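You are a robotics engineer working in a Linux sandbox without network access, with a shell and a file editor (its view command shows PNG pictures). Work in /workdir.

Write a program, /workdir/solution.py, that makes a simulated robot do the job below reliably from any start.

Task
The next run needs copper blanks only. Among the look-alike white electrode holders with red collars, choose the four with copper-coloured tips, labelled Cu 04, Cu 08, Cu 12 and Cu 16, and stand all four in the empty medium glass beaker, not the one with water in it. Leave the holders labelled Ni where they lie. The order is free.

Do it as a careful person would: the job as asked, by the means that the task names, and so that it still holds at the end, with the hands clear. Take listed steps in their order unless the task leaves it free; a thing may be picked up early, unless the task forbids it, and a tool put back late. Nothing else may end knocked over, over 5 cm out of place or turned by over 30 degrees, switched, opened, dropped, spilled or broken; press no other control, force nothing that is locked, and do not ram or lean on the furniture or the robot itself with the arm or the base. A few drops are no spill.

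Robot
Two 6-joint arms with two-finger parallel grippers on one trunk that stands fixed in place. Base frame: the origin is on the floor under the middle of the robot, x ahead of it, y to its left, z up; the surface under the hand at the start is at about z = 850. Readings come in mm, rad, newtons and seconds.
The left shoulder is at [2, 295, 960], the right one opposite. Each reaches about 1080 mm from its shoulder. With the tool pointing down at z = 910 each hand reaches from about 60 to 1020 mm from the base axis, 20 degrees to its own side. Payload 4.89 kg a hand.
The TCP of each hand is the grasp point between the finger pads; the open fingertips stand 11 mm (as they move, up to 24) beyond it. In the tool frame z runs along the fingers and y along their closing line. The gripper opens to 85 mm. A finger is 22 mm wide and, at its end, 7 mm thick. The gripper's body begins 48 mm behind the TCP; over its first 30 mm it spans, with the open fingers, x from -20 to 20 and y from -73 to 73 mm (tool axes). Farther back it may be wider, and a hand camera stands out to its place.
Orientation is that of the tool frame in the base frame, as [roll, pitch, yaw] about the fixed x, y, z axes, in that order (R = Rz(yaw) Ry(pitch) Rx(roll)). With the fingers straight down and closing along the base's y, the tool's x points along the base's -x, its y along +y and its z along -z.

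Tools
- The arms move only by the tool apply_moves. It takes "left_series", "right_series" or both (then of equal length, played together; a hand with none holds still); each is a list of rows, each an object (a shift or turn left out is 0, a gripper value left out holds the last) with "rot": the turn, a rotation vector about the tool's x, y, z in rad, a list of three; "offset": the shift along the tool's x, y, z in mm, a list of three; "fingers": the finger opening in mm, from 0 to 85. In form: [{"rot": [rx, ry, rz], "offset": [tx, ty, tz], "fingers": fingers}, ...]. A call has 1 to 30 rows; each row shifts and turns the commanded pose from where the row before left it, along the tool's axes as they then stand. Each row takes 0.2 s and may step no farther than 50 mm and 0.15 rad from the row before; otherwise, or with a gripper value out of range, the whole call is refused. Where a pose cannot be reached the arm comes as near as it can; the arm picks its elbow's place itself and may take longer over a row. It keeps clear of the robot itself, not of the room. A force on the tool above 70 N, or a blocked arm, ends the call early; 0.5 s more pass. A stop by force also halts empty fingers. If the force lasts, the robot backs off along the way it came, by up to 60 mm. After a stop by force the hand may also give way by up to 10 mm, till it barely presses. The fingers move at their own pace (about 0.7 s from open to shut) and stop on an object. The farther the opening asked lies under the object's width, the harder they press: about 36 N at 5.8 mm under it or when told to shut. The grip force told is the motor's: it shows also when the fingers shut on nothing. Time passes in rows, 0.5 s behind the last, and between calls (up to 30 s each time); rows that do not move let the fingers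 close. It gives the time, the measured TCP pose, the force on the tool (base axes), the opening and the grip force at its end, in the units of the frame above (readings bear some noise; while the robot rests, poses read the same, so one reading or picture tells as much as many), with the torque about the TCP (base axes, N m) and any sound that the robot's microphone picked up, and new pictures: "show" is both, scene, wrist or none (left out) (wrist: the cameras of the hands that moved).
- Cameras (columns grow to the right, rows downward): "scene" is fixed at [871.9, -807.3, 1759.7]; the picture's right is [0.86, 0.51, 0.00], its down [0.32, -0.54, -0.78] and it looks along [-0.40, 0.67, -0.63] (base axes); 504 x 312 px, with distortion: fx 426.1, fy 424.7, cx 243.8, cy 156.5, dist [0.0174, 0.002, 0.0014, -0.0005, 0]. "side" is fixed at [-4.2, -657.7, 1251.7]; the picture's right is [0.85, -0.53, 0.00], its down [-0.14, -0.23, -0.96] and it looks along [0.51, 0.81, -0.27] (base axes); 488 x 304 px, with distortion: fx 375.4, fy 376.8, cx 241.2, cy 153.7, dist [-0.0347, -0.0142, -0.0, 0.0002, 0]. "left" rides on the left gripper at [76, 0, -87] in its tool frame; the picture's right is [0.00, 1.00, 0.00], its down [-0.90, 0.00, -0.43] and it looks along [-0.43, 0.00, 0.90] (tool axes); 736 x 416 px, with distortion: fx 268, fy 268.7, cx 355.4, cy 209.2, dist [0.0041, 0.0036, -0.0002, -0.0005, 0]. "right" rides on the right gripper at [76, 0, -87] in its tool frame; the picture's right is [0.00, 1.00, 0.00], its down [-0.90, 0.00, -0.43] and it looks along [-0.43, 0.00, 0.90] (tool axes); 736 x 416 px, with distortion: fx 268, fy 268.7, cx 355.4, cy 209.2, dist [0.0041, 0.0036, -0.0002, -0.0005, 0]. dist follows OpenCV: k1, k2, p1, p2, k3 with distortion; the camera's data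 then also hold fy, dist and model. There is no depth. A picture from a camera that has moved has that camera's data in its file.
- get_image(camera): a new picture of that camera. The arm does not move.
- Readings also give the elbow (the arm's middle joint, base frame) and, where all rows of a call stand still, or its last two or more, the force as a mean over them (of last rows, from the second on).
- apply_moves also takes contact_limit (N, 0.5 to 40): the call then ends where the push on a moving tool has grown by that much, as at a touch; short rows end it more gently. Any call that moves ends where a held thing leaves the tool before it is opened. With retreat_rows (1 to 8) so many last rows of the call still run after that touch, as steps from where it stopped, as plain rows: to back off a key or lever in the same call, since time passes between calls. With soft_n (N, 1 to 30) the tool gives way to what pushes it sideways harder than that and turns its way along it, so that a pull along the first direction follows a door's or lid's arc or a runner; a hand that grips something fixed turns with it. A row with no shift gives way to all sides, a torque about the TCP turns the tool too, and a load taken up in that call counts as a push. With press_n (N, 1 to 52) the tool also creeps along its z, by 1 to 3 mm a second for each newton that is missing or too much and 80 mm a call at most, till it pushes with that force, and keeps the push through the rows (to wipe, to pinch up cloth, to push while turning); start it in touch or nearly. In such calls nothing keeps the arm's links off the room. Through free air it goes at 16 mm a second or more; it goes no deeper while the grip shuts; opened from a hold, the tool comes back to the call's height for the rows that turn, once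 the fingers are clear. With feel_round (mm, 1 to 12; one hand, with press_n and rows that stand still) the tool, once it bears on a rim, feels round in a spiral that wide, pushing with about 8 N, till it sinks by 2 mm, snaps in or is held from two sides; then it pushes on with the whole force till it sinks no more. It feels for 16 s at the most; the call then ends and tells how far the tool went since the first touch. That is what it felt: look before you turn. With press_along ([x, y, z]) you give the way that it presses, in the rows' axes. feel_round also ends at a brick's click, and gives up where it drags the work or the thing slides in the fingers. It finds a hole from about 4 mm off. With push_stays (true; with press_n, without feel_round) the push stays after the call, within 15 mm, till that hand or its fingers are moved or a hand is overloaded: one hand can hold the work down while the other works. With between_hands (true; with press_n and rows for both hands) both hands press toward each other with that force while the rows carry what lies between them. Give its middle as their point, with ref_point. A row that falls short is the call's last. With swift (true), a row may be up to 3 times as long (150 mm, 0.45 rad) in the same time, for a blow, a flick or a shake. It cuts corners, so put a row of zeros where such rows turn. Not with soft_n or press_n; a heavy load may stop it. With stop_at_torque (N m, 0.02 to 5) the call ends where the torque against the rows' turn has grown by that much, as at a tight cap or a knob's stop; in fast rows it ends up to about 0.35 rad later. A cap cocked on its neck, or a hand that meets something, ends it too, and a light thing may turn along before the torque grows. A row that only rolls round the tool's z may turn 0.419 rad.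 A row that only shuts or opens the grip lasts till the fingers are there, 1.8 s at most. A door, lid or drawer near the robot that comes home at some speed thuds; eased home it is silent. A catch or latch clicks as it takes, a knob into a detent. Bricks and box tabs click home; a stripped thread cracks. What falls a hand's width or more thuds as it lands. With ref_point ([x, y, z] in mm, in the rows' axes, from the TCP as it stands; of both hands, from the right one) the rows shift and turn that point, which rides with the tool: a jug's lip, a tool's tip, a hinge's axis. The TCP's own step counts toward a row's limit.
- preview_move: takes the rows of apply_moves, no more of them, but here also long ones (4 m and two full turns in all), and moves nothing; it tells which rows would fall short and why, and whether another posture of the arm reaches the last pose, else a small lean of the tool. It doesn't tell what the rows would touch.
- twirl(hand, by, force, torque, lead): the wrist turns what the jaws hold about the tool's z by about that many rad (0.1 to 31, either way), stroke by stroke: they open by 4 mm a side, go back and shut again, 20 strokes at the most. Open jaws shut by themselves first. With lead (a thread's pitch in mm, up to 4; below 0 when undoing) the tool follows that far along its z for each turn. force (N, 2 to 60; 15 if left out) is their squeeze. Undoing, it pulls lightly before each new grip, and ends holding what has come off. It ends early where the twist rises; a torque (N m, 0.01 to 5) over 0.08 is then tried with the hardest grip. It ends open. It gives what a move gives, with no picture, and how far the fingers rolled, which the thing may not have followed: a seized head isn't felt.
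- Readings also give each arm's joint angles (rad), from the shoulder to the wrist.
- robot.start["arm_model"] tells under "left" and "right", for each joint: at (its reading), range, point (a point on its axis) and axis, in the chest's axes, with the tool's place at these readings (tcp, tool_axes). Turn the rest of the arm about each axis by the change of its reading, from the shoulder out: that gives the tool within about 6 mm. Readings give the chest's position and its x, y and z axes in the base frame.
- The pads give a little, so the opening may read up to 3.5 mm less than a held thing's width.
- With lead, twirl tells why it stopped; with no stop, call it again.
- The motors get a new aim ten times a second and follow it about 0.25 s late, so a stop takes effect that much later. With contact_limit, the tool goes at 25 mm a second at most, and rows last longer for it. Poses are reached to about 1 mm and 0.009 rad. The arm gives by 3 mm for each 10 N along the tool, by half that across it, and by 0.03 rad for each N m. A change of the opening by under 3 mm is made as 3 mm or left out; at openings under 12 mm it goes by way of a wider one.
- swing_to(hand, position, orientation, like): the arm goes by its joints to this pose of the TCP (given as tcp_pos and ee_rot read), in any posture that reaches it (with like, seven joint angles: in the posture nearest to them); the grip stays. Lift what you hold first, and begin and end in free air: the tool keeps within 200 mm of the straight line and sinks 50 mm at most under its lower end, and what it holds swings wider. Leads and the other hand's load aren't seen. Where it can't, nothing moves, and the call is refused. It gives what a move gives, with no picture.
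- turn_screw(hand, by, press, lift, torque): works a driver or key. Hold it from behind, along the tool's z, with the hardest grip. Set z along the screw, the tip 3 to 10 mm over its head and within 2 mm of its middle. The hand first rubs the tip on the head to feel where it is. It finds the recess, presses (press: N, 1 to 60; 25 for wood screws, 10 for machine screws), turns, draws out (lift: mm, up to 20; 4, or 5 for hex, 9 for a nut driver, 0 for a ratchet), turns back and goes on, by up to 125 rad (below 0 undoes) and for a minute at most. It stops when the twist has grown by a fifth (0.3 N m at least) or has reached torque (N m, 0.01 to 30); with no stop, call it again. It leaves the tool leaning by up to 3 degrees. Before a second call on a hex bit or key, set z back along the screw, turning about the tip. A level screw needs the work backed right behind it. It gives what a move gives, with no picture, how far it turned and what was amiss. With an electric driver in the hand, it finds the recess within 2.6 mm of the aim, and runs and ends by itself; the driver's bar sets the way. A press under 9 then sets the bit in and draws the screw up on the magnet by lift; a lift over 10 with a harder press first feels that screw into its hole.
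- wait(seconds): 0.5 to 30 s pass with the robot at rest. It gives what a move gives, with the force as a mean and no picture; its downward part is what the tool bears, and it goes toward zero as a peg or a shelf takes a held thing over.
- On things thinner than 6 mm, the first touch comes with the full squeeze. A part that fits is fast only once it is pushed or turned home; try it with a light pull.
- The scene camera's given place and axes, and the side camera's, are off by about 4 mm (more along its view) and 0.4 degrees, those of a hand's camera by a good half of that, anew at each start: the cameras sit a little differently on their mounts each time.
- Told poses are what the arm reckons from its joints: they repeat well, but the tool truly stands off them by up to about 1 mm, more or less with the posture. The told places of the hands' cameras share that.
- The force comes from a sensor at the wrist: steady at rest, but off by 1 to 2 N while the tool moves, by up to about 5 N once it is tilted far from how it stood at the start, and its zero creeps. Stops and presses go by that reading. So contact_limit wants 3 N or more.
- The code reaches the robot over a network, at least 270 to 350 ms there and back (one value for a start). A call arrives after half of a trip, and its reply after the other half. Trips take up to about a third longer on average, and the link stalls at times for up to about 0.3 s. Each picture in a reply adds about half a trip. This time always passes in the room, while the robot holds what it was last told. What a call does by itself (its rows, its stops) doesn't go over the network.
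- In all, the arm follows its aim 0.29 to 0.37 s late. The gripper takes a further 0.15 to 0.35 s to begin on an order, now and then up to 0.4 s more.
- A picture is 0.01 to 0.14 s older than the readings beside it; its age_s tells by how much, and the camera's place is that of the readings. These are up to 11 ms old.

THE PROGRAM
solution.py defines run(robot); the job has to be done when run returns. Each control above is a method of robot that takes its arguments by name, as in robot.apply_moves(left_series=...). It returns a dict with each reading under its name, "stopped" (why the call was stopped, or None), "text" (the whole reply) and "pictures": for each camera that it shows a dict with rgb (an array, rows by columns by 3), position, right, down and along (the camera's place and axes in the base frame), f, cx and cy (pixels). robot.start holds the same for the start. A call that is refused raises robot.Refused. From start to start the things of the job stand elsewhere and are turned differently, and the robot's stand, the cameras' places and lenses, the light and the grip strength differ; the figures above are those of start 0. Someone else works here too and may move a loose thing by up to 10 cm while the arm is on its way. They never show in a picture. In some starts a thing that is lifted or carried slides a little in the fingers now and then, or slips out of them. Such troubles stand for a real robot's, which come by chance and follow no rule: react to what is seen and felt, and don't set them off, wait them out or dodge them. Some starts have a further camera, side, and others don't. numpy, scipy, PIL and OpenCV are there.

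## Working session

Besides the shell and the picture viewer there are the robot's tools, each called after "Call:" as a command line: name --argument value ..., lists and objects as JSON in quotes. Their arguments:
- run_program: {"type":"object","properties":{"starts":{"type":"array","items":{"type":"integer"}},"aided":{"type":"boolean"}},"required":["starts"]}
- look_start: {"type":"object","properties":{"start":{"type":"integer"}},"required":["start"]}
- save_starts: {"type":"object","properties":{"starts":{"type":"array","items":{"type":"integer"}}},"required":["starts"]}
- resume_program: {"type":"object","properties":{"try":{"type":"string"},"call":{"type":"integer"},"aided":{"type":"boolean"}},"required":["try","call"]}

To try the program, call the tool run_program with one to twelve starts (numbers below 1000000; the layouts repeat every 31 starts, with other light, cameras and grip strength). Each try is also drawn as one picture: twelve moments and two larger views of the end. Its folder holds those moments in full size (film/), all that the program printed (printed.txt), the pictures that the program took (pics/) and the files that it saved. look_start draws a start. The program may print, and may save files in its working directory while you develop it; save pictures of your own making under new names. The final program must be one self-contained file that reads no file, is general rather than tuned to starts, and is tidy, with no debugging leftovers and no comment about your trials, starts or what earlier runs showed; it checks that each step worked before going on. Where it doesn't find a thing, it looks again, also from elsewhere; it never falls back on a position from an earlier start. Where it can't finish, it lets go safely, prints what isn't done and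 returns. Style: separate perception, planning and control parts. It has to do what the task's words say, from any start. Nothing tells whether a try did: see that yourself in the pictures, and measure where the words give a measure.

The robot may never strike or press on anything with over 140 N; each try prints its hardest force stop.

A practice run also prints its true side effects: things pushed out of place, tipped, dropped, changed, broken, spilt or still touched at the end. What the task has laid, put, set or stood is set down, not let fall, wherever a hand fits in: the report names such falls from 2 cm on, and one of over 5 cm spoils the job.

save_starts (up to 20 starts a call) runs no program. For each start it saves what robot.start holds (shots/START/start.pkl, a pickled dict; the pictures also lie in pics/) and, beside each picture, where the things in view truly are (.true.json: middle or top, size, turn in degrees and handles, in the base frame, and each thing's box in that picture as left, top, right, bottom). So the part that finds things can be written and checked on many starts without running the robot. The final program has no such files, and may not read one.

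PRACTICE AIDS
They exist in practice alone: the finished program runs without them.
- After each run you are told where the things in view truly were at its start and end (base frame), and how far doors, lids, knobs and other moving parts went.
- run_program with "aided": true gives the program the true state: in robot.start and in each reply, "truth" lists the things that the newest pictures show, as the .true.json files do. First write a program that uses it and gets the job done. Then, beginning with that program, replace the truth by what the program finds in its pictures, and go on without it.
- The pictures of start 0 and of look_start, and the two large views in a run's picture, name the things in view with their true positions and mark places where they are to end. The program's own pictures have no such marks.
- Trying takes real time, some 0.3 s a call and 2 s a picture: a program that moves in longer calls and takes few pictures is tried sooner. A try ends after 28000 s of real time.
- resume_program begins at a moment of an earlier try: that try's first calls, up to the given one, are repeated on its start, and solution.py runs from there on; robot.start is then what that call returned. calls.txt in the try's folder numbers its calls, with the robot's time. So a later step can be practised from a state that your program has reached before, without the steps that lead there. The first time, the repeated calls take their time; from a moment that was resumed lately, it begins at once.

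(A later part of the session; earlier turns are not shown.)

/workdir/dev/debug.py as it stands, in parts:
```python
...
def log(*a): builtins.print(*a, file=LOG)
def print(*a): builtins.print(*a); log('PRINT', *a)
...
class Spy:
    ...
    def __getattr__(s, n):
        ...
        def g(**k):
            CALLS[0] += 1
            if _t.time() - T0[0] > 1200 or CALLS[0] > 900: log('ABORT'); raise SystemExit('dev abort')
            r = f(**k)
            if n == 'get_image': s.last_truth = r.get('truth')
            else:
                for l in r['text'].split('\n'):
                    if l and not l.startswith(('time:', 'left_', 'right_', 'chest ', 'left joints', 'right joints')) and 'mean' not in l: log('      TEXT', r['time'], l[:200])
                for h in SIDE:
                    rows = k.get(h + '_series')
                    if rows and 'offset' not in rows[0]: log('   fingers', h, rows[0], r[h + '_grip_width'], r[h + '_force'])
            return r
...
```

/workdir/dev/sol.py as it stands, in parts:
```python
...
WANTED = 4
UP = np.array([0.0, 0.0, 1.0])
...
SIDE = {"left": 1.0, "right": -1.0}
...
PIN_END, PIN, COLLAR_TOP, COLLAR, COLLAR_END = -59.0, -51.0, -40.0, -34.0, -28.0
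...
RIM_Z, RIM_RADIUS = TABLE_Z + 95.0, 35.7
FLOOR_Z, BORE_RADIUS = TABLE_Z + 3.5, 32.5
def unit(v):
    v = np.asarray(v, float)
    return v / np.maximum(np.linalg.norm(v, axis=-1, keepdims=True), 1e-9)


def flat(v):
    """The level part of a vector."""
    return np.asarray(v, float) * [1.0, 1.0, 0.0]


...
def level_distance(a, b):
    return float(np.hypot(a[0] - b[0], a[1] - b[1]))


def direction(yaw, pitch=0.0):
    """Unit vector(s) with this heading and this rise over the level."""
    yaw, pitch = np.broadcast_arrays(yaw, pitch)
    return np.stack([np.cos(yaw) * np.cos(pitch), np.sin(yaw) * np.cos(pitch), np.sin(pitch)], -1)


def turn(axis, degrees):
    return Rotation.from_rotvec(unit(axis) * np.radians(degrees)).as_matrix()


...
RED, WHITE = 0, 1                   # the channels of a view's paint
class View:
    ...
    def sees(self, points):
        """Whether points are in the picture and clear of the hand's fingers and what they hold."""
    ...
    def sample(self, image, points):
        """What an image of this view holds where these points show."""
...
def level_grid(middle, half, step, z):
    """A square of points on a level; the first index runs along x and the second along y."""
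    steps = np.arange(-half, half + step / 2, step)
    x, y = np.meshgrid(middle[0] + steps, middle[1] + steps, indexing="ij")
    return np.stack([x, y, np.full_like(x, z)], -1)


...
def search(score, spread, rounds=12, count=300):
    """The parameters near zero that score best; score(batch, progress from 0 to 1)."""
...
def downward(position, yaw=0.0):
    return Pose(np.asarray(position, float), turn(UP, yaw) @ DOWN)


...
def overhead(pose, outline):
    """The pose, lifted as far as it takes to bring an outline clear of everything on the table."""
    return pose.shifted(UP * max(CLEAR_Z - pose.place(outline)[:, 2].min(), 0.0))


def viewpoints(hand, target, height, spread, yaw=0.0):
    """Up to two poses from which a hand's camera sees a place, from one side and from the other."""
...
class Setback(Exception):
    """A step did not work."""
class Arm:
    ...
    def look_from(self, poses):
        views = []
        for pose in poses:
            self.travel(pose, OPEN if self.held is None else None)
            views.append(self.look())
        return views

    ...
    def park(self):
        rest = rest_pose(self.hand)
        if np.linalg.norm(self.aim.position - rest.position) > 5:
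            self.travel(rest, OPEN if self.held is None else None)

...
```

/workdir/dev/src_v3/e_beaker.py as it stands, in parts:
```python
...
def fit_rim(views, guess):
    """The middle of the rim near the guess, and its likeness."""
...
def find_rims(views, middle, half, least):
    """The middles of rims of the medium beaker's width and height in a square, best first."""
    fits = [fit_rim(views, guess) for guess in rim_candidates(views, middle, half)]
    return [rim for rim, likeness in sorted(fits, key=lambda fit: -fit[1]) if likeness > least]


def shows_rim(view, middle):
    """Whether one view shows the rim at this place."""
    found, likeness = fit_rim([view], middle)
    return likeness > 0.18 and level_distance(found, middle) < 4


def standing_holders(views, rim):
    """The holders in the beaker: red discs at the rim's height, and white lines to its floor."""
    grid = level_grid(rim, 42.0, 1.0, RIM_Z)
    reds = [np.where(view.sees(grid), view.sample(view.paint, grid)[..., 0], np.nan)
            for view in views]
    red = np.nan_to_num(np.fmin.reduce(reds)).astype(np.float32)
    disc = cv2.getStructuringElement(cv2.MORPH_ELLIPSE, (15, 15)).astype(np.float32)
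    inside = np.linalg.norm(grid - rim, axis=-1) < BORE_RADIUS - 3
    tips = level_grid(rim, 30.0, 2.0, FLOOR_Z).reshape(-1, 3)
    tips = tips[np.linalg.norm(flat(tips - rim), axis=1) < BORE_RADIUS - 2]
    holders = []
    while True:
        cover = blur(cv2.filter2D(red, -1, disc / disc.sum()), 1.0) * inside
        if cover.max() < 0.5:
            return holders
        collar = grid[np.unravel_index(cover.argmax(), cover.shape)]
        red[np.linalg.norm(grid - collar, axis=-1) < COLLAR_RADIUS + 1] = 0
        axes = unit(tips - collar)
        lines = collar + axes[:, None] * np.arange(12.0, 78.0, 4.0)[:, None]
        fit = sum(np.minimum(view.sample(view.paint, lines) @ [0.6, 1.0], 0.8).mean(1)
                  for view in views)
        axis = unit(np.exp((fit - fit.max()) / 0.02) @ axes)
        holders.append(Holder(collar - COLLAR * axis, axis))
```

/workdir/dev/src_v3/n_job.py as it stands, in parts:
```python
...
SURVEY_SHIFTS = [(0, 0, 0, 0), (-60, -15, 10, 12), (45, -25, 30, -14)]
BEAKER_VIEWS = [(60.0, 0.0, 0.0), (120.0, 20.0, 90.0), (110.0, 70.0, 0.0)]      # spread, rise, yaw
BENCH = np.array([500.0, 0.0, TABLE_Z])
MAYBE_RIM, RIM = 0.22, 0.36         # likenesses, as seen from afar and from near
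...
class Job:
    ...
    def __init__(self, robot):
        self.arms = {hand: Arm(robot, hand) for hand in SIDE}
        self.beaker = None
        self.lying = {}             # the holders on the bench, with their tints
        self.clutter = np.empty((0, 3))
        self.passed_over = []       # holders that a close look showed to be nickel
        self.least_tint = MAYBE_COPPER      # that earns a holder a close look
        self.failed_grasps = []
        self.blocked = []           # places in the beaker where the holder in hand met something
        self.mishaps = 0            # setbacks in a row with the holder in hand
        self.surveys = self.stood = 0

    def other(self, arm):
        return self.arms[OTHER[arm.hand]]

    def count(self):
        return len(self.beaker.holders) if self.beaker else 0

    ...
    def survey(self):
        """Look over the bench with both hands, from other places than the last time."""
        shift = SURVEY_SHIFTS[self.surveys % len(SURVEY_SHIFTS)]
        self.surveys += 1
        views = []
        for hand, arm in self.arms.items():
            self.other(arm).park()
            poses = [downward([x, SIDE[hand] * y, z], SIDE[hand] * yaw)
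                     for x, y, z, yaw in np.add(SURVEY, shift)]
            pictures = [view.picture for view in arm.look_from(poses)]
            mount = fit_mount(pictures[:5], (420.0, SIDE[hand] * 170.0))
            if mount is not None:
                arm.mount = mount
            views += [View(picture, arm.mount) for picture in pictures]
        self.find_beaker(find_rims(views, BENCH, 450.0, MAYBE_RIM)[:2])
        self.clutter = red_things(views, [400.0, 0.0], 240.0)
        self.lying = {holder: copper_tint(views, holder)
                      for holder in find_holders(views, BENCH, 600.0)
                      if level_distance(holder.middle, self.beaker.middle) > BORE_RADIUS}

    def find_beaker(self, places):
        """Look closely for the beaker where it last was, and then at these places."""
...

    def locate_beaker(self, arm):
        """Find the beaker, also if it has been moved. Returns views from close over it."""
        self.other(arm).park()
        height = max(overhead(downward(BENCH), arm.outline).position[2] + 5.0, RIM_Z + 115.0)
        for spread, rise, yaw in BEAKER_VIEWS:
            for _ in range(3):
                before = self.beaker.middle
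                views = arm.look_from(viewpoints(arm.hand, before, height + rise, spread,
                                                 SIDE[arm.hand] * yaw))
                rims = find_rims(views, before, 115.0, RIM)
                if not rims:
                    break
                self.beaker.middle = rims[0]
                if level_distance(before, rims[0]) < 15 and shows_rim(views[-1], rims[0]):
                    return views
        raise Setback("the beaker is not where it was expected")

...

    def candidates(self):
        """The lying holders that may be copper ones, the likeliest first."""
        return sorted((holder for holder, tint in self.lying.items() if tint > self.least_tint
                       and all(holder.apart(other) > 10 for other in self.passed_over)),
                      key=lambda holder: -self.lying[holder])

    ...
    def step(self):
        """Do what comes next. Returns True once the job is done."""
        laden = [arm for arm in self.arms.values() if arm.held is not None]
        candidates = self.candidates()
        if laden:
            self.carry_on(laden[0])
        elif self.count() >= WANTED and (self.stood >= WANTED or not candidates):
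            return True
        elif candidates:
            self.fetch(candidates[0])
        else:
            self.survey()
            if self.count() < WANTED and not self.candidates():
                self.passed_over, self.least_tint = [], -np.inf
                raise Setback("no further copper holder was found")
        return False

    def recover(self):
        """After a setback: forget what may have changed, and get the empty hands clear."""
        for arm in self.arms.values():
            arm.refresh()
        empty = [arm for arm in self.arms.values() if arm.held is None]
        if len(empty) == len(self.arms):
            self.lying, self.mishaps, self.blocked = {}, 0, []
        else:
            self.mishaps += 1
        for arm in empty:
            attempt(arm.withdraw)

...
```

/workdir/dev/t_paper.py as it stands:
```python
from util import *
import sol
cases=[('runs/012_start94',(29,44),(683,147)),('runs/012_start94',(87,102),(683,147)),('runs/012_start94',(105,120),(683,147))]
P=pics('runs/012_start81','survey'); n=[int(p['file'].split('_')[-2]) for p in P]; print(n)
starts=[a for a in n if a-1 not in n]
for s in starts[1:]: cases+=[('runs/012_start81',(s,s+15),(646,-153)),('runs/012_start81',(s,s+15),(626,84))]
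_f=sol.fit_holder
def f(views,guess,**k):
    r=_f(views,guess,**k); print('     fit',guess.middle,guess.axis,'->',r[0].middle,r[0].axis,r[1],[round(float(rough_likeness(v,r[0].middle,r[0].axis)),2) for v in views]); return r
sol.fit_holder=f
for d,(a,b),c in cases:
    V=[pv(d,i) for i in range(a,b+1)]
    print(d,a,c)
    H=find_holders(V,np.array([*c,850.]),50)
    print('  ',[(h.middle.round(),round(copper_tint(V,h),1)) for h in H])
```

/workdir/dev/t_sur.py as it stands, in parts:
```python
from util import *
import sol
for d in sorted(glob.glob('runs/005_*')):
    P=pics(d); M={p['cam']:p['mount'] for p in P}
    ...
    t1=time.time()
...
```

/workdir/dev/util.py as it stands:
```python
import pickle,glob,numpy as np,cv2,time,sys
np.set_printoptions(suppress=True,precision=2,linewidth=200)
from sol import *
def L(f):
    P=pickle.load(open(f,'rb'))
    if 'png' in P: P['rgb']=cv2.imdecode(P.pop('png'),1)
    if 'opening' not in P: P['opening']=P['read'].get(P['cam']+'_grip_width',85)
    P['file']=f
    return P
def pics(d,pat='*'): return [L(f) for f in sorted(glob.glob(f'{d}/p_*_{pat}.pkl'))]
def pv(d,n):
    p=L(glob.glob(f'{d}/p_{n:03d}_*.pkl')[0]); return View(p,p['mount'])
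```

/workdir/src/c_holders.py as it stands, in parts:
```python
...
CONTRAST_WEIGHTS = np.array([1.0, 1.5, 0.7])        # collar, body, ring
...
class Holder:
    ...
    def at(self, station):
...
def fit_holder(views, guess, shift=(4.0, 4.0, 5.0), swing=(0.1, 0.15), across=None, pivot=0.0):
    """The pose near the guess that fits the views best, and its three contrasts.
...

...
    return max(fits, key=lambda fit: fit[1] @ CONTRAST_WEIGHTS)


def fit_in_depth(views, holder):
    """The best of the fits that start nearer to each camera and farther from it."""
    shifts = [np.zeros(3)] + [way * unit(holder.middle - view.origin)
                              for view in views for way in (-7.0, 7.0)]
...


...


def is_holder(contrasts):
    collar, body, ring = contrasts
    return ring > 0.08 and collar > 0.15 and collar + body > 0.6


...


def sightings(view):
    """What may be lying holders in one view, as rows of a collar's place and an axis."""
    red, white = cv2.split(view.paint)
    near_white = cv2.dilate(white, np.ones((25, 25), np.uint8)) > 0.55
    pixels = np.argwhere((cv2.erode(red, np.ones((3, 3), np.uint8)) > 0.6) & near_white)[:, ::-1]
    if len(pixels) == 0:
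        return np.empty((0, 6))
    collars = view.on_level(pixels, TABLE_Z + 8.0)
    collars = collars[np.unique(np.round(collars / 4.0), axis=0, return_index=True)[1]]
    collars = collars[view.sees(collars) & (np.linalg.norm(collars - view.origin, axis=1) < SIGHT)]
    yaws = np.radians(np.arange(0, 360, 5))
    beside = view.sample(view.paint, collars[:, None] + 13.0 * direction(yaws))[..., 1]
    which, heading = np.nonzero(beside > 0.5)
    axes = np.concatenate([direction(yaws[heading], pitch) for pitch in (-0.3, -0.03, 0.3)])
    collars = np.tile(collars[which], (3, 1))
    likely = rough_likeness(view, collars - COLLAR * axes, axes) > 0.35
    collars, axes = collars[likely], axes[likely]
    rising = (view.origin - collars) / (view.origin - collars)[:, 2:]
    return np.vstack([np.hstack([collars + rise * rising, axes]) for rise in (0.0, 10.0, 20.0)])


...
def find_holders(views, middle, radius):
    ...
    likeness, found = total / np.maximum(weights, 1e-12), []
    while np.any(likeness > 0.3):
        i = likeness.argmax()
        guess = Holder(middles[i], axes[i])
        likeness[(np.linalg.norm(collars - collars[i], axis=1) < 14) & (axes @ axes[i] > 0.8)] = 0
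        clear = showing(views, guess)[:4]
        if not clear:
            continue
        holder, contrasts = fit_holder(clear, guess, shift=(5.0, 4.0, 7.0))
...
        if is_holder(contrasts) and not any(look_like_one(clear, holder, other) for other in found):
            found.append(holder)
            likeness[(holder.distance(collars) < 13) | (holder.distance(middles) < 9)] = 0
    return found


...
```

```bash
cd /workdir; python3 - <<'E'
s=open('src/c_holders.py').read()
old=s[s.index("def fit_in_depth("):s.index("def is_holder(")]
new='''def best_fit(views, guesses):
    fits = [fit_holder(views, guess, (2.5, 2.5, 3.0)) for guess in guesses]
    return max(fits, key=lambda fit: fit[1] @ CONTRAST_WEIGHTS)


def fit_in_depth(views, holder):
    """The best of the fits that start nearer to each camera and farther from it."""
    shifts = [np.zeros(3)] + [way * unit(holder.middle - view.origin)
                              for view in views for way in (-7.0, 7.0)]
    return best_fit(views, [Holder(holder.middle + shift, holder.axis) for shift in shifts])[0]


def fit_in_heading(views, holder):
    """The best of the fits that start level and swung about the collar, and its contrasts."""
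    axes = [turn(UP, angle) @ unit(flat(holder.axis)) for angle in (-14, -7, 0, 7, 14)]
    return best_fit(views, [holder] + [Holder(holder.at(COLLAR) - COLLAR * axis, axis)
                                       for axis in axes])


'''
s=s.replace(old,new)
s=s.replace("""        holder, contrasts = fit_holder(clear, guess, shift=(5.0, 4.0, 7.0))
""","""        holder, contrasts = fit_holder(clear, guess, shift=(5.0, 4.0, 7.0))
        if is_on_white(contrasts):
            holder, contrasts = fit_in_heading(clear, holder)
""")
s=s.replace("""def sightings(view):""","""def is_on_white(contrasts):
    collar, body, _ = contrasts
    return collar > 0.5 and body < 0.25


def sightings(view):""")
open('src/c_holders.py','w').write(s)
E
dev/build.sh; python3 dev/t_paper.py | grep -v "  fit" | tail -n +2; python3 dev/t_sur.py
```

```text
runs/012_start94 29 (683, 147)
40 [1, 2, 4, 2, 2, 3] [9.5, 11.3, 10.9, 10.2, 0.0, 4.3] [] [3.4, 1.1, 0.7, 5.0, 3.6, 2.6, 2.7, 2.2, 0.8, 4.3] 32.9
41 [3, 2, 3, 3, 2, 5] [13.0, 10.6, 8.8, 12.6, 0.0, 0.8] [] [2.4, 1.2, 0.8, 3.8, 0.8, 0.2, 0.6, 0.6, 1.0, 3.3] 37.8
42 [1, 2, 2, 2, 2, 5] [9.1, 10.9, 9.0, 11.9, 0.0, 0.8] [] [0.9, 1.1, 1.6, 0.5, 3.4, 1.7, 1.7, 2.3, 0.7, 1.3] 32.0
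43 [1, 1, 4, 2, 1, 2] [12.7, 10.7, 11.3, 13.5, 0.0, 2.8] [] [4.2, 4.5, 1.7, 1.1, 3.2, 0.6, 4.0, 2.6, 2.6, 5.5] 42.2
44 [0, 1, 1, 3, 2, 1] [11.0, 11.2, 10.0, 9.2, 0.0, 3.9] [] [1.6, 1.9, 1.2, 2.5, 0.6, 1.2, 2.5, 2.1, 4.2, 3.2] 32.1
45 [1, 0, 1, 2, 1, 2] [10.8, 8.3, 12.5, 11.8, 0.0, 4.3] [] [2.4, 2.6, 3.5, 3.3, 0.1, 2.8, 1.7, 2.4, 3.9, 0.9] 29.9
46 [1, 1, 2, 2, 1, 7] [11.7, 11.9, 10.7, 11.0, 0.0, 1.0] [] [2.2, 3.5, 2.5] 25.2
48 [1, 2, 2, 3, 2, 3] [8.0, 11.3, 9.6, 11.9, 0.0, 4.8] [] [1.7, 3.5, 2.2, 0.4, 3.2, 3.1, 4.0, 3.4, 0.1] 29.1Traceback (most recent call last):
  File "/workdir/dev/t_paper.py", line 14, in <module>
    H=find_holders(V,np.array([*c,850.]),50)
  File "/workdir/dev/sol.py", line 464, in find_holders
    holder, contrasts = fit_in_heading(clear, holder)
                        ~~~~~~~~~~~~~~^^^^^^^^^^^^^^^
  File "/workdir/dev/sol.py", line 391, in fit_in_heading
    return best_fit(views, [holder] + [Holder(holder.at(COLLAR) - COLLAR * axis, axis)
                                       for axis in axes])
  File "/workdir/dev/sol.py", line 377, in best_fit
    fits = [fit_holder(views, guess, (2.5, 2.5, 3.0)) for guess in guesses]
            ~~~~~~~~~~^^^^^^^^^^^^^^^^^^^^^^^^^^^^^^^
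TypeError: f() takes 2 positional arguments but 3 were given
```

```bash
cd /workdir; d=runs/012_start98; grep -nE "standing_holders|^[A-Z]|   pic" $d/log.txt | grep -v PRINT | cut -c1-150 | awk '/standing_holders/{print prev; print} {prev=$0}' | head -30; ls $d | grep stand | tr '\n' ' '
```

```text
1:SURVEY [] t 0.0
9:   standing_holders  -> [] 0.0s
56:SURVEY [] t 211.4
64:   standing_holders  -> [H([642.7 215.2 914. ] [-0.4   0.11 -0.91])] 0.0s
97:SURVEY [] t 360.1
105:   standing_holders  -> [H([642.9 215.9 913.8] [-0.38  0.09 -0.92])] 0.0s
142:   pic 74 left [ 655.   164.4 1116. ]
147:   standing_holders  -> [H([644.5 218.7 913.7] [-0.38  0.07 -0.92])] 0.0s
160:   pic 77 left [ 653.7  165.7 1059.8]
165:   standing_holders  -> [H([643.1 213.5 913.4] [-0.37  0.03 -0.93]) H([618.7 230.7 914.4] [ 0.06 -0.43 -0.9 ])] 0.0s
200:   pic 86 left [ 654.5  165.2 1115.5]
205:   standing_holders  -> [H([644.5 216.1 913.6] [-0.39  0.02 -0.92]) H([620.6 231.1 914.5] [ 0.14 -0.42 -0.9 ])] 0.0s
224:   pic 91 left [ 750.   249.6 1079.1]
229:   standing_holders  -> [H([620.3 238.8 912.1] [ 0.16 -0.19 -0.97]) H([640.7 236.1 911.7] [-0.12 -0.15 -0.98])] 0.0s
233:SURVEY [] t 668.4
241:   standing_holders  -> [H([643.3 213.3 913.5] [-0.37  0.03 -0.93]) H([638.1 229.4 914.2] [-0.23 -0.35 -0.91]) H([618.6 230.8 914.4] [ 0.08 -0.43 
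313:   pic 125 left [ 654.7  164.  1115.3]
318:   standing_holders  -> [H([637.8 229.5 914.1] [-0.24 -0.34 -0.91]) H([644.8 216.5 913.7] [-0.39  0.02 -0.92]) H([620.8 230.6 914.5] [ 0.14 -0.42 
337:   pic 130 left [ 750.4  250.4 1079.4]
342:   standing_holders  -> [H([617.2 240.2 911.5] [ 0.08 -0.15 -0.99]) H([640.  238.7 911.4] [-0.14 -0.07 -0.99]) H([614.4 216.5 912.5] [ 0.29 -0.05 
346:SURVEY [] t 944.3
356:   standing_holders  -> [H([617.  240.1 911.4] [ 0.08 -0.14 -0.99]) H([640.3 237.3 911.4] [-0.12 -0.1  -0.99]) H([614.4 216.4 912.3] [ 0.27 -0.04 
p_073_stand.pkl p_074_stand.pkl p_075_stand.pkl p_076_stand.pkl p_077_stand.pkl p_085_stand.pkl p_086_stand.pkl p_087_stand.pkl p_088_stand.pkl p_089_stand.pkl p_090_stand.pkl p_091_stand.pkl p_124_stand.pkl p_125_stand.pkl p_126_stand.pkl p_127_stand.pkl p_128_stand.pkl p_129_stand.pkl p_130_stand.pkl p_162_stand.pkl 
```

```bash
cd /workdir; sed -i 's/^sol.fit_holder=f$//' dev/t_paper.py; python3 dev/t_paper.py; grep -h "find_holders" runs/010_*/log.txt | awk '{print $NF}' | sort -n | tail -6; cat > dev/t_gh.py <<'E'
from util import *
d=sys.argv[1]; rim=np.array([float(sys.argv[2]),float(sys.argv[3]),RIM_Z]); ims=[]
for n in map(int,sys.argv[4:]):
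    v=pv(d,n); g=level_grid(rim,75,0.35,RIM_Z); im=v.sample(v.picture['rgb'],g); cv2.putText(im,str(n),(5,15),0,0.5,(0,255,0)); ims.append(im)
while len(ims)%4: ims.append(ims[0]*0)
cv2.imwrite('view/gh.png',np.vstack([np.hstack(ims[i:i+4]) for i in range(0,len(ims),4)])[:,:,::-1])
E
python3 dev/t_gh.py runs/012_start98 628 224 73 74 76 77 88 89 90 91
```

```text
[1, 2, 3, 4, 5, 6, 7, 8, 9, 10, 11, 12, 13, 14, 15, 16, 17, 18, 29, 30, 31, 32, 33, 34, 35, 36, 37, 38, 39, 40, 41, 42, 43, 44, 45, 46, 97, 98, 99, 100, 101, 102, 103, 104, 105, 106, 107, 108, 109, 110, 111, 112, 113, 114, 115, 116, 117, 118, 119, 120, 121, 122, 123, 124, 125, 126, 127, 128, 129, 130, 131, 132]
runs/012_start94 29 (683, 147)
   [(array([675., 147., 854.]), 0.0)]
runs/012_start94 87 (683, 147)
   [(array([685., 148., 853.]), 14.4)]
runs/012_start94 105 (683, 147)
   [(array([676., 147., 854.]), 0.0)]
runs/012_start81 29 (646, -153)
   [(array([ 647., -153.,  855.]), 13.9)]
runs/012_start81 29 (626, 84)
   [(array([624.,  84., 853.]), 11.6)]
runs/012_start81 97 (646, -153)
   [(array([ 642., -150.,  860.]), 19.8)]
runs/012_start81 97 (626, 84)
   []
43.7s
46.8s
56.9s
58.6s
65.4s
67.0s
```

View /workdir/view/gh.png

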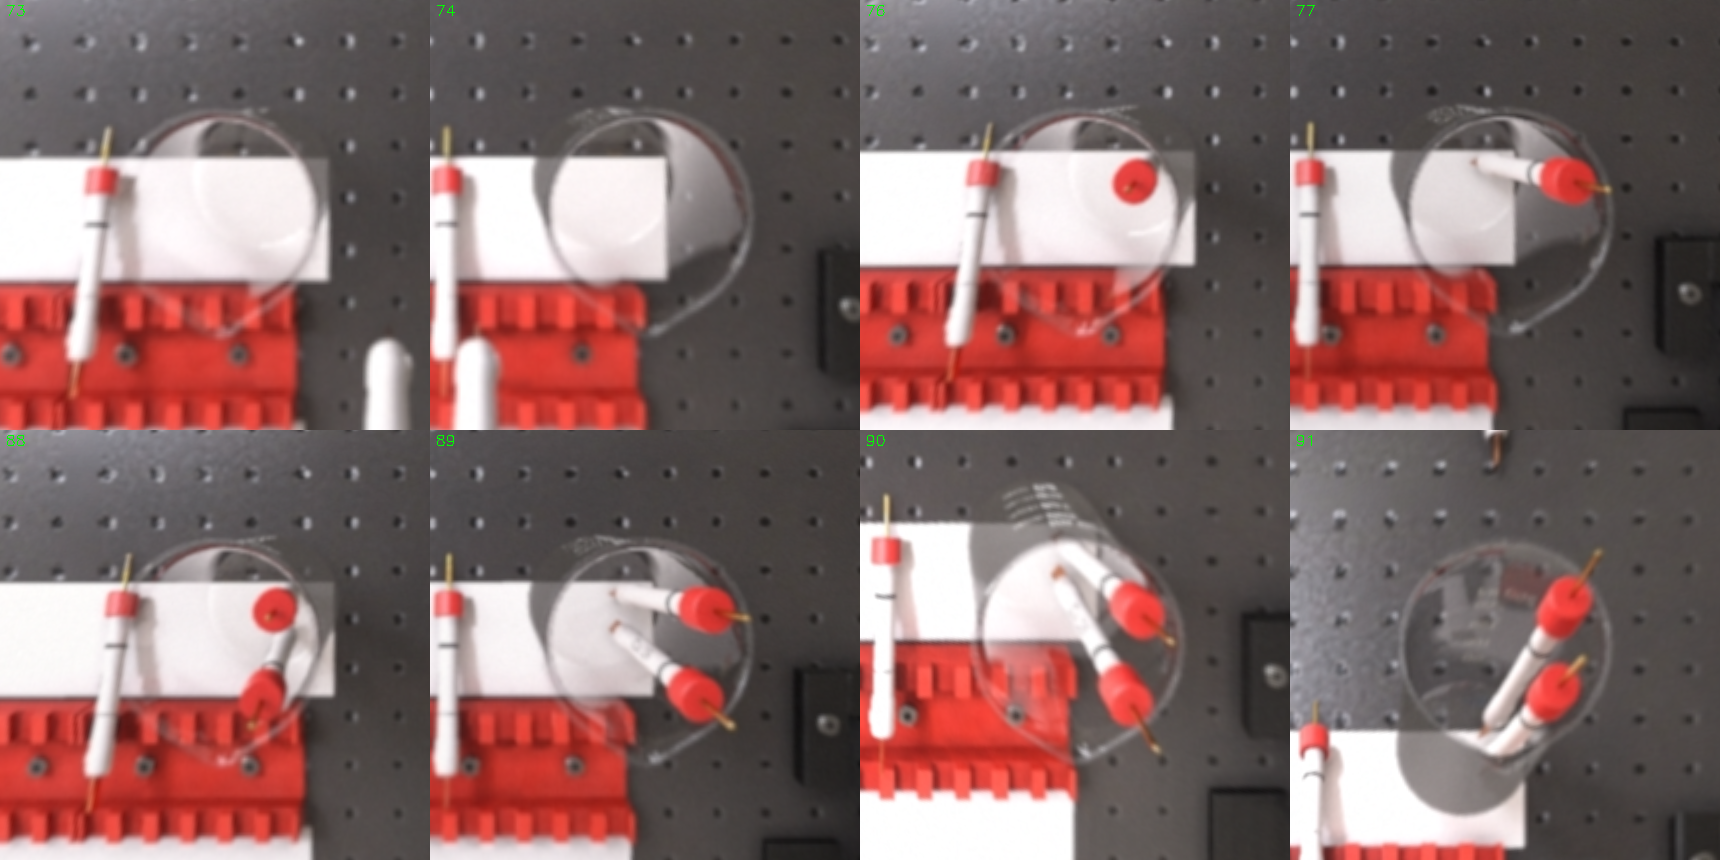

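```bash
cd /workdir; python3 - <<'E'
s=open('src/e_beaker.py').read()
old=s[s.index("def standing_holders("):s.index("    disc = cv2")]
new='''def shared_red(views, points):
    """How red points show in the view that has them least red."""
    reds = [np.where(view.sees(points), view.sample(view.paint, points)[..., RED], np.nan)
            for view in views]
    return np.nan_to_num(np.fmin.reduce(reds)).astype(np.float32)


def has_red_ground(views, rim):
    """Whether all views show something red behind the rim, which could pass for a collar."""
    around = rim + (RIM_RADIUS + 3) * direction(np.radians(np.arange(0, 360, 5)))
    return np.mean(shared_red(views, around) > 0.5) > 0.04


def standing_holders(views, rim):
    """The holders in the beaker: red discs at the rim's height, and white lines to its floor."""
    grid = level_grid(rim, 42.0, 1.0, RIM_Z)
    red = shared_red(views, grid)
'''
s=s.replace(old,new); open('src/e_beaker.py','w').write(s)
s=open('src/n_job.py').read()
old=s[s.index("    def locate_beaker("):s.index("    def candidates(")]
new='''    def view_beaker(self, arm, spread, rise, yaw):
        height = max(overhead(downward(BENCH), arm.outline).position[2] + 5.0, RIM_Z + 115.0)
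        return arm.look_from(viewpoints(arm.hand, self.beaker.middle, height + rise, spread,
                                        SIDE[arm.hand] * yaw))

    def locate_beaker(self, arm):
        """Find the beaker, also if it has been moved. Returns views from close over it."""
        self.other(arm).park()
        for way in (FROM_THE_SIDES, FROM_NEAR_AND_FAR, FROM_HIGH_UP):
            for _ in range(3):
                before = self.beaker.middle
                views = self.view_beaker(arm, *way)
                rims = find_rims(views, before, 115.0, RIM)
                if not rims:
                    break
                self.beaker.middle = rims[0]
                if level_distance(before, rims[0]) < 15 and shows_rim(views[-1], rims[0]):
                    return views
        raise Setback("the beaker is not where it was expected")

    def look_into_beaker(self, arm):
        views = self.locate_beaker(arm)
        if has_red_ground(views, self.beaker.middle):
            views += self.view_beaker(arm, *FROM_NEAR_AND_FAR)
        self.beaker.holders = standing_holders(views, self.beaker.middle)

'''
s=s.replace(old,new)
s=s.replace("""BEAKER_VIEWS = [(60.0, 0.0, 0.0), (120.0, 20.0, 90.0), (110.0, 70.0, 0.0)]      # spread, rise, yaw
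""","""# Ways to look at the beaker (spread, rise, yaw).
FROM_THE_SIDES, FROM_NEAR_AND_FAR, FROM_HIGH_UP = (60, 0, 0), (120, 20, 90), (110, 70, 0)
""")
s=s.replace("""        self.surveys = self.stood = 0
""","""        self.surveyed = False       # whether the last survey still holds
        self.surveys = self.stood = 0
""")
s=s.replace("""self.beaker.middle) > BORE_RADIUS}
""","""self.beaker.middle) > BORE_RADIUS}
        self.surveyed = True
""")
s=s.replace("""        candidates = self.candidates()
        if laden:""","""        candidates = self.candidates()
        none_left = self.stood >= WANTED or (self.surveyed and not candidates)
        if laden:""")
s=s.replace("elif self.count() >= WANTED and (self.stood >= WANTED or not candidates):","elif self.count() >= WANTED and none_left:")
s=s.replace("self.lying, self.mishaps, self.blocked = {}, 0, []","self.lying, self.surveyed, self.mishaps, self.blocked = {}, False, 0, []")
open('src/n_job.py','w').write(s)
E
dev/build.sh; cat > dev/t_gh2.py <<'E'
from util import *
d='runs/012_start98'
for ns in [(73,74),(76,77),(88,89),(90,91),(88,89,90,91),(124,125),(127,128),(127,128,129,130)]:
    V=[pv(d,n) for n in ns]; r=fit_rim(V,np.array([628,224,945.]))[0]
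    print(ns,has_red_ground(V,r),[(h.at(COLLAR)-r)[:2].round() for h in standing_holders(V,r)])
import re
for d in sorted(glob.glob('runs/01[0-2]_*')):
    Ls=open(d+'/log.txt').read().split('\n'); ns=[]; out=[]; rim=None
    for l in Ls:
        if l[:1].isupper(): ns=[]
        if l.startswith('   pic'): ns.append(int(l.split()[1]))
        if 'find_rims' in l and '[[' in l: rim=np.array(re.search(r'\[\[(.*?)\]',l).group(1).split(),float)
        if 'standing_holders' in l and len(ns)>1:
            V=[pv(d,n) for n in ns[-2:]]; out.append(str(len(standing_holders(V,rim)))+'R'*int(has_red_ground(V,rim)))
    print(d,rim,out)
E
python3 dev/t_gh2.py; sed -i 's/> 1200 or CALLS\[0\] > 900/> 1800 or CALLS[0] > 1000/' dev/debug.py; dev/mk.sh dev/x3.py
```

```text
(73, 74) True [array([28., -9.])]
(76, 77) True [array([ 26., -13.]), array([-13.,  20.])]
(88, 89) True [array([ 26., -13.]), array([17., 16.]), array([-14.,  20.])]
(90, 91) False [array([-15.,  21.]), array([16., 17.])]
(88, 89, 90, 91) False [array([16., 18.]), array([-14.,  21.])]
(124, 125) True [array([16., 17.]), array([28., -9.]), array([-14.,  20.])]
(127, 128) True [array([18., 16.]), array([ 27., -11.]), array([-23.,  -8.]), array([-12.,  20.])]
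(127, 128, 129, 130) False [array([16., 17.]), array([-14.,  21.]), array([-24.,  -7.])]
Traceback (most recent call last):
  File "/workdir/dev/t_gh2.py", line 14, in <module>
    V=[pv(d,n) for n in ns[-2:]]; out.append(str(len(standing_holders(V,rim)))+'R'*int(has_red_ground(V,rim)))
                                                     ~~~~~~~~~~~~~~~~^^^^^^^
  File "/workdir/dev/sol.py", line 593, in standing_holders
    grid = level_grid(rim, 42.0, 1.0, RIM_Z)
  File "/workdir/dev/sol.py", line 175, in level_grid
    x, y = np.meshgrid(middle[0] + steps, middle[1] + steps, indexing="ij")
                       ~~~~~~^^^
TypeError: 'NoneType' object is not subscriptable
```

Call:
run_program --starts '[94,98,81,106,107]' --aided true

```text
start 94: the program ran to its end; ended at 770 s after 340 calls; force stops 0; side effects: beaker was pushed out of place; picture: runs/013_start94/film.png
truly, at the start (base frame, mm): electrode holder middle [481.0, 190.0, 856.0], turned -90.0 degrees; medium beaker middle [546.0, -38.0, 898.0], turned 27.0 degrees; electrode holder middle [421.0, -130.0, 856.0], turned -90.0 degrees; electrode holder middle [710.0, 100.0, 870.0], turned -90.0 degrees; electrode holder middle [710.0, -116.0, 870.0], turned -90.0 degrees; red crocodile clip middle [521.0, -221.0, 855.0], turned 0.0 degrees; paper strip middle [697.0, -68.0, 850.0], its own corners [[669.0, 204.0, 850.0], [668.0, -341.0, 850.0], [726.0, -341.0, 850.0], [727.0, 204.0, 850.0]], 100% lying open; electrode holder middle [421.0, 330.0, 856.0], turned -90.0 degrees; electrode holder middle [710.0, -8.0, 870.0], turned -90.0 degrees; webcam middle [739.0, -398.0, 909.0], turned -90.0 degrees; red lead middle [595.0, -412.0, 852.0]
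truly, at the end (base frame, mm): electrode holder middle [656.0, -72.0, 913.0], turned -10.0 degrees; medium beaker middle [636.0, -69.0, 898.0], turned 26.0 degrees; electrode holder middle [617.0, -64.0, 913.0], turned -10.0 degrees; electrode holder middle [639.0, -49.0, 913.0], turned 80.0 degrees; electrode holder middle [635.0, -89.0, 913.0], turned -100.0 degrees; electrode holder middle [421.0, 330.0, 856.0], turned -90.0 degrees; red crocodile clip middle [521.0, -221.0, 855.0], turned 0.0 degrees; red lead middle [595.0, -412.0, 852.0]
truly, parts that move: stirring speed knob turns from 0 (shut) to 280 (open) degrees: 0 at the start, 0 to 0 on the way, 0 at the end; heat knob turns from 0 (shut) to 280 (open) degrees: 0 at the start, 0 to 0 on the way, 0 at the end; potentiostat power button slides from 0 (shut) to 2 (open) mm: -0 at the start, -0 to -0 on the way, -0 at the end; potentiostat run button slides from 0 (shut) to 2 (open) mm: -0 at the start, -0 to -0 on the way, -0 at the end
Done: 4 copper holders stand in the beaker.

start 98: the program ran to its end; ended at 1682 s after 761 calls; force stops 0; side effects: beaker was pushed out of place; picture: runs/013_start98/film.png
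truly, at the start (base frame, mm): electrode holder middle [431.0, 240.0, 856.0], turned -90.0 degrees; medium beaker middle [550.0, 182.0, 898.0], turned 0.0 degrees; electrode holder middle [371.0, -80.0, 856.0], turned -90.0 degrees; electrode holder middle [660.0, 150.0, 870.0], turned -90.0 degrees; electrode holder middle [660.0, -66.0, 870.0], turned -90.0 degrees; purge tube connector middle [779.0, 430.0, 1019.0], turned -90.0 degrees; stirring speed knob middle [711.0, 407.0, 922.0], turned to 0.0 degrees (shut 0.0, open 280.0); heat knob middle [711.0, 453.0, 922.0], turned to 0.0 degrees (shut 0.0, open 280.0); purge tube middle [814.0, 478.0, 1049.0]; green crocodile clip middle [814.0, 378.0, 998.0], turned -90.0 degrees; electrode holder middle [371.0, 380.0, 856.0], turned -90.0 degrees; cell cap middle [845.0, 430.0, 1024.0], turned -90.0 degrees; glass cell middle [858.0, 423.0, 988.0], turned -90.0 degrees; vent tube connector middle [845.0, 467.0, 1004.0], turned -90.0 degrees; vent tube middle [850.0, 512.0, 1042.0]; boss head clamp middle [888.0, 496.0, 1142.0], slid to -0.0 (shut -40.0, open 60.0)
truly, at the end (base frame, mm): electrode holder middle [613.0, 234.0, 913.0], turned -99.0 degrees; medium beaker middle [629.0, 223.0, 898.0], turned 1.0 degrees; electrode holder middle [624.0, 242.0, 913.0], turned 100.0 degrees; electrode holder middle [647.0, 232.0, 913.0], turned 130.0 degrees; electrode holder middle [622.0, 212.0, 910.0], turned -137.0 degrees; electrode holder middle [371.0, 380.0, 856.0], turned -90.0 degrees; red crocodile clip middle [471.0, -171.0, 855.0], turned 0.0 degrees; red lead middle [545.0, -362.0, 852.0]; notebook middle [330.0, -645.0, 856.0], turned -94.0 degrees
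truly, parts that move: stirring speed knob turns from 0 (shut) to 280 (open) degrees: 0 at the start, 0 to 0 on the way, 0 at the end; heat knob turns from 0 (shut) to 280 (open) degrees: 0 at the start, 0 to 0 on the way, 0 at the end; boss head clamp slides from -40 (shut) to 60 (open) mm: -0 at the start, -0 to -0 on the way, -0 at the end; potentiostat power button slides from 0 (shut) to 2 (open) mm: -0 at the start, -0 to -0 on the way, -0 at the end; potentiostat run button slides from 0 (shut) to 2 (open) mm: -0 at the start, -0 to -0 on the way, -0 at the end; air valve lever turns from 0 (shut) to 90 (open) degrees: 0 at the start, 0 to 0 on the way, 0 at the end
Setback: the holder has slid in the fingers.
Setback: the holder has slid in the fingers.
Setback: the holder has slid in the fingers.
Setback: the beaker is no longer under the hand.
Setback: the beaker is no longer under the hand.
Setback: the left hand stopped on its way: stopped in row 7 (left hand): the held thing left the tool; the commanded pose is now the measured one.
Setback: the beaker is no longer under the hand.
Setback: the beaker is no longer under the hand.
Setback: the beaker is no longer under the hand.
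Setback: the left hand stopped on its way: stopped in row 13 (left hand): the held thing left the tool; the commanded pose is now the measured one.
Done: 4 copper holders stand in the beaker.

start 81: the program ran to its end; ended at 764 s after 345 calls; force stops 0; side effects: beaker was pushed out of place; picture: runs/013_start81/film.png
truly, at the start (base frame, mm): electrode holder middle [431.0, 190.0, 856.0], turned -90.0 degrees; medium beaker middle [514.0, 3.0, 898.0], turned 169.0 degrees; electrode holder middle [371.0, -130.0, 856.0], turned -90.0 degrees; electrode holder middle [660.0, 100.0, 870.0], turned -90.0 degrees; electrode holder middle [660.0, -116.0, 870.0], turned -90.0 degrees; webcam middle [689.0, -398.0, 909.0], turned -90.0 degrees; red crocodile clip middle [471.0, -221.0, 855.0], turned 0.0 degrees; red lead middle [545.0, -412.0, 852.0]; potentiostat power button middle [789.0, -443.0, 904.0], slid to -0.0 (shut 0.0, open 2.0); potentiostat run button middle [789.0, -475.0, 904.0], slid to -0.0 (shut 0.0, open 2.0); paper strip middle [647.0, -68.0, 850.0], its own corners [[619.0, 204.0, 850.0], [618.0, -341.0, 850.0], [676.0, -341.0, 850.0], [677.0, 204.0, 850.0]], 100% lying open; purge tube connector middle [779.0, 380.0, 1019.0], turned -90.0 degrees; stirring speed knob middle [711.0, 357.0, 922.0], turned to 0.0 degrees (shut 0.0, open 280.0); electrode holder middle [660.0, -8.0, 870.0], turned -90.0 degrees; purge tube middle [814.0, 427.0, 1049.0]; paper strip middle [771.0, -80.0, 850.0], its own corners [[745.0, 192.0, 850.0], [744.0, -353.0, 850.0], [798.0, -353.0, 850.0], [799.0, 192.0, 850.0]], 100% lying open
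truly, at the end (base frame, mm): electrode holder middle [538.0, -56.0, 912.0], turned -10.0 degrees; medium beaker middle [557.0, -60.0, 898.0], turned 167.0 degrees; electrode holder middle [553.0, -80.0, 913.0], turned -100.0 degrees; electrode holder middle [576.0, -62.0, 913.0], turned -10.0 degrees; electrode holder middle [559.0, -41.0, 913.0], turned -100.0 degrees; electrode holder middle [371.0, 330.0, 856.0], turned -90.0 degrees; red crocodile clip middle [471.0, -221.0, 855.0], turned 0.0 degrees; red lead middle [545.0, -412.0, 852.0]
truly, parts that move: potentiostat power button slides from 0 (shut) to 2 (open) mm: -0 at the start, -0 to -0 on the way, -0 at the end; potentiostat run button slides from 0 (shut) to 2 (open) mm: -0 at the start, -0 to -0 on the way, -0 at the end; stirring speed knob turns from 0 (shut) to 280 (open) degrees: 0 at the start, 0 to 0 on the way, 0 at the end; heat knob turns from 0 (shut) to 280 (open) degrees: 0 at the start, 0 to 0 on the way, 0 at the end; clamp thumb screw turns from 0 (shut) to 180 (open) degrees: 0 at the start, 0 to 0 on the way, 0 at the end; boss head clamp slides from -40 (shut) to 60 (open) mm: -0 at the start, -0 to -0 on the way, -0 at the end
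Done: 4 copper holders stand in the beaker.

start 106: the program ran to its end; ended at 1121 s after 503 calls; force stops 0; side effects: beaker was pushed out of place; picture: runs/013_start106/film.png
truly, at the start (base frame, mm): electrode holder middle [431.0, 190.0, 856.0], turned -90.0 degrees; medium beaker middle [532.0, 68.0, 898.0], turned 143.0 degrees; electrode holder middle [371.0, -130.0, 856.0], turned -90.0 degrees; electrode holder middle [660.0, 100.0, 870.0], turned -90.0 degrees; electrode holder middle [660.0, -116.0, 870.0], turned -90.0 degrees; red crocodile clip middle [471.0, -221.0, 855.0], turned 0.0 degrees; electrode holder middle [371.0, 330.0, 856.0], turned -90.0 degrees
truly, at the end (base frame, mm): electrode holder middle [606.0, 33.0, 913.0], turned 80.0 degrees; medium beaker middle [610.0, 52.0, 898.0], turned 142.0 degrees; electrode holder middle [614.0, 70.0, 913.0], turned -100.0 degrees; electrode holder middle [591.0, 56.0, 912.0], turned -10.0 degrees; electrode holder middle [630.0, 48.0, 913.0], turned 170.0 degrees; electrode holder middle [371.0, 330.0, 856.0], turned -90.0 degrees; red crocodile clip middle [471.0, -221.0, 855.0], turned 0.0 degrees; red lead middle [545.0, -412.0, 852.0]
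truly, parts that move: stirring speed knob turns from 0 (shut) to 280 (open) degrees: 0 at the start, 0 to 0 on the way, 0 at the end; heat knob turns from 0 (shut) to 280 (open) degrees: 0 at the start, 0 to 0 on the way, 0 at the end; potentiostat power button slides from 0 (shut) to 2 (open) mm: -0 at the start, -0 to -0 on the way, -0 at the end; potentiostat run button slides from 0 (shut) to 2 (open) mm: -0 at the start, -0 to -0 on the way, -0 at the end; clamp thumb screw turns from 0 (shut) to 180 (open) degrees: 0 at the start, 0 to 0 on the way, 0 at the end; boss head clamp slides from -40 (shut) to 60 (open) mm: -0 at the start, -0 to -0 on the way, -0 at the end; air valve lever turns from 0 (shut) to 90 (open) degrees: 0 at the start, 0 to 0 on the way, 0 at the end
Setback: the beaker is not where it was expected.
Setback: the beaker is no longer under the hand.
Setback: the beaker is not where it was expected.
Done: 4 copper holders stand in the beaker.

start 107: the program ran to its end; ended at 1177 s after 505 calls; force stops 0; side effects: none; picture: runs/013_start107/film.png
truly, at the start (base frame, mm): electrode holder middle [431.0, 140.0, 856.0], turned -90.0 degrees; medium beaker middle [485.0, -60.0, 898.0], turned 137.0 degrees; electrode holder middle [371.0, -180.0, 856.0], turned -90.0 degrees; electrode holder middle [660.0, 50.0, 870.0], turned -90.0 degrees; electrode holder middle [660.0, -166.0, 870.0], turned -90.0 degrees; purge tube connector middle [779.0, 330.0, 1019.0], turned -90.0 degrees; stirring speed knob middle [711.0, 307.0, 922.0], turned to 0.0 degrees (shut 0.0, open 280.0); red crocodile clip middle [471.0, -271.0, 855.0], turned 0.0 degrees; webcam middle [689.0, -448.0, 909.0], turned -90.0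 degrees; green crocodile clip middle [814.0, 278.0, 998.0], turned -90.0 degrees; heat knob middle [711.0, 353.0, 922.0], turned to 0.0 degrees (shut 0.0, open 280.0); electrode holder middle [371.0, 280.0, 856.0], turned -90.0 degrees; purge tube middle [814.0, 377.0, 1049.0]; cell cap middle [845.0, 330.0, 1024.0], turned -90.0 degrees; paper strip middle [647.0, -118.0, 850.0], its own corners [[619.0, 154.0, 850.0], [618.0, -391.0, 850.0], [676.0, -391.0, 850.0], [677.0, 154.0, 850.0]], 100% lying open; red lead middle [545.0, -462.0, 852.0]
truly, at the end (base frame, mm): electrode holder middle [505.0, 56.0, 912.0], turned 80.0 degrees; medium beaker middle [502.0, 36.0, 898.0], turned 136.0 degrees; electrode holder middle [483.0, 38.0, 913.0], turned 170.0 degrees; electrode holder middle [496.0, 18.0, 913.0], turned -110.0 degrees; electrode holder middle [521.0, 32.0, 913.0], turned 170.0 degrees; electrode holder middle [371.0, 280.0, 856.0], turned -90.0 degrees; red crocodile clip middle [471.0, -271.0, 855.0], turned 0.0 degrees; red lead middle [545.0, -462.0, 852.0]
truly, parts that move: stirring speed knob turns from 0 (shut) to 280 (open) degrees: 0 at the start, 0 to 0 on the way, 0 at the end; heat knob turns from 0 (shut) to 280 (open) degrees: 0 at the start, 0 to 0 on the way, 0 at the end; boss head clamp slides from -40 (shut) to 60 (open) mm: -0 at the start, -0 to -0 on the way, -0 at the end; potentiostat power button slides from 0 (shut) to 2 (open) mm: -0 at the start, -0 to -0 on the way, -0 at the end; potentiostat run button slides from 0 (shut) to 2 (open) mm: -0 at the start, -0 to -0 on the way, -0 at the end; clamp thumb screw turns from 0 (shut) to 180 (open) degrees: 0 at the start, 0 to 0 on the way, 0 at the end
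A holder is not where it was seen; it will be looked for again.
A holder is not where it was seen; it will be looked for again.
A holder is not where it was seen; it will be looked for again.
A holder is not where it was seen; it will be looked for again.
Done: 4 copper holders stand in the beaker.
```

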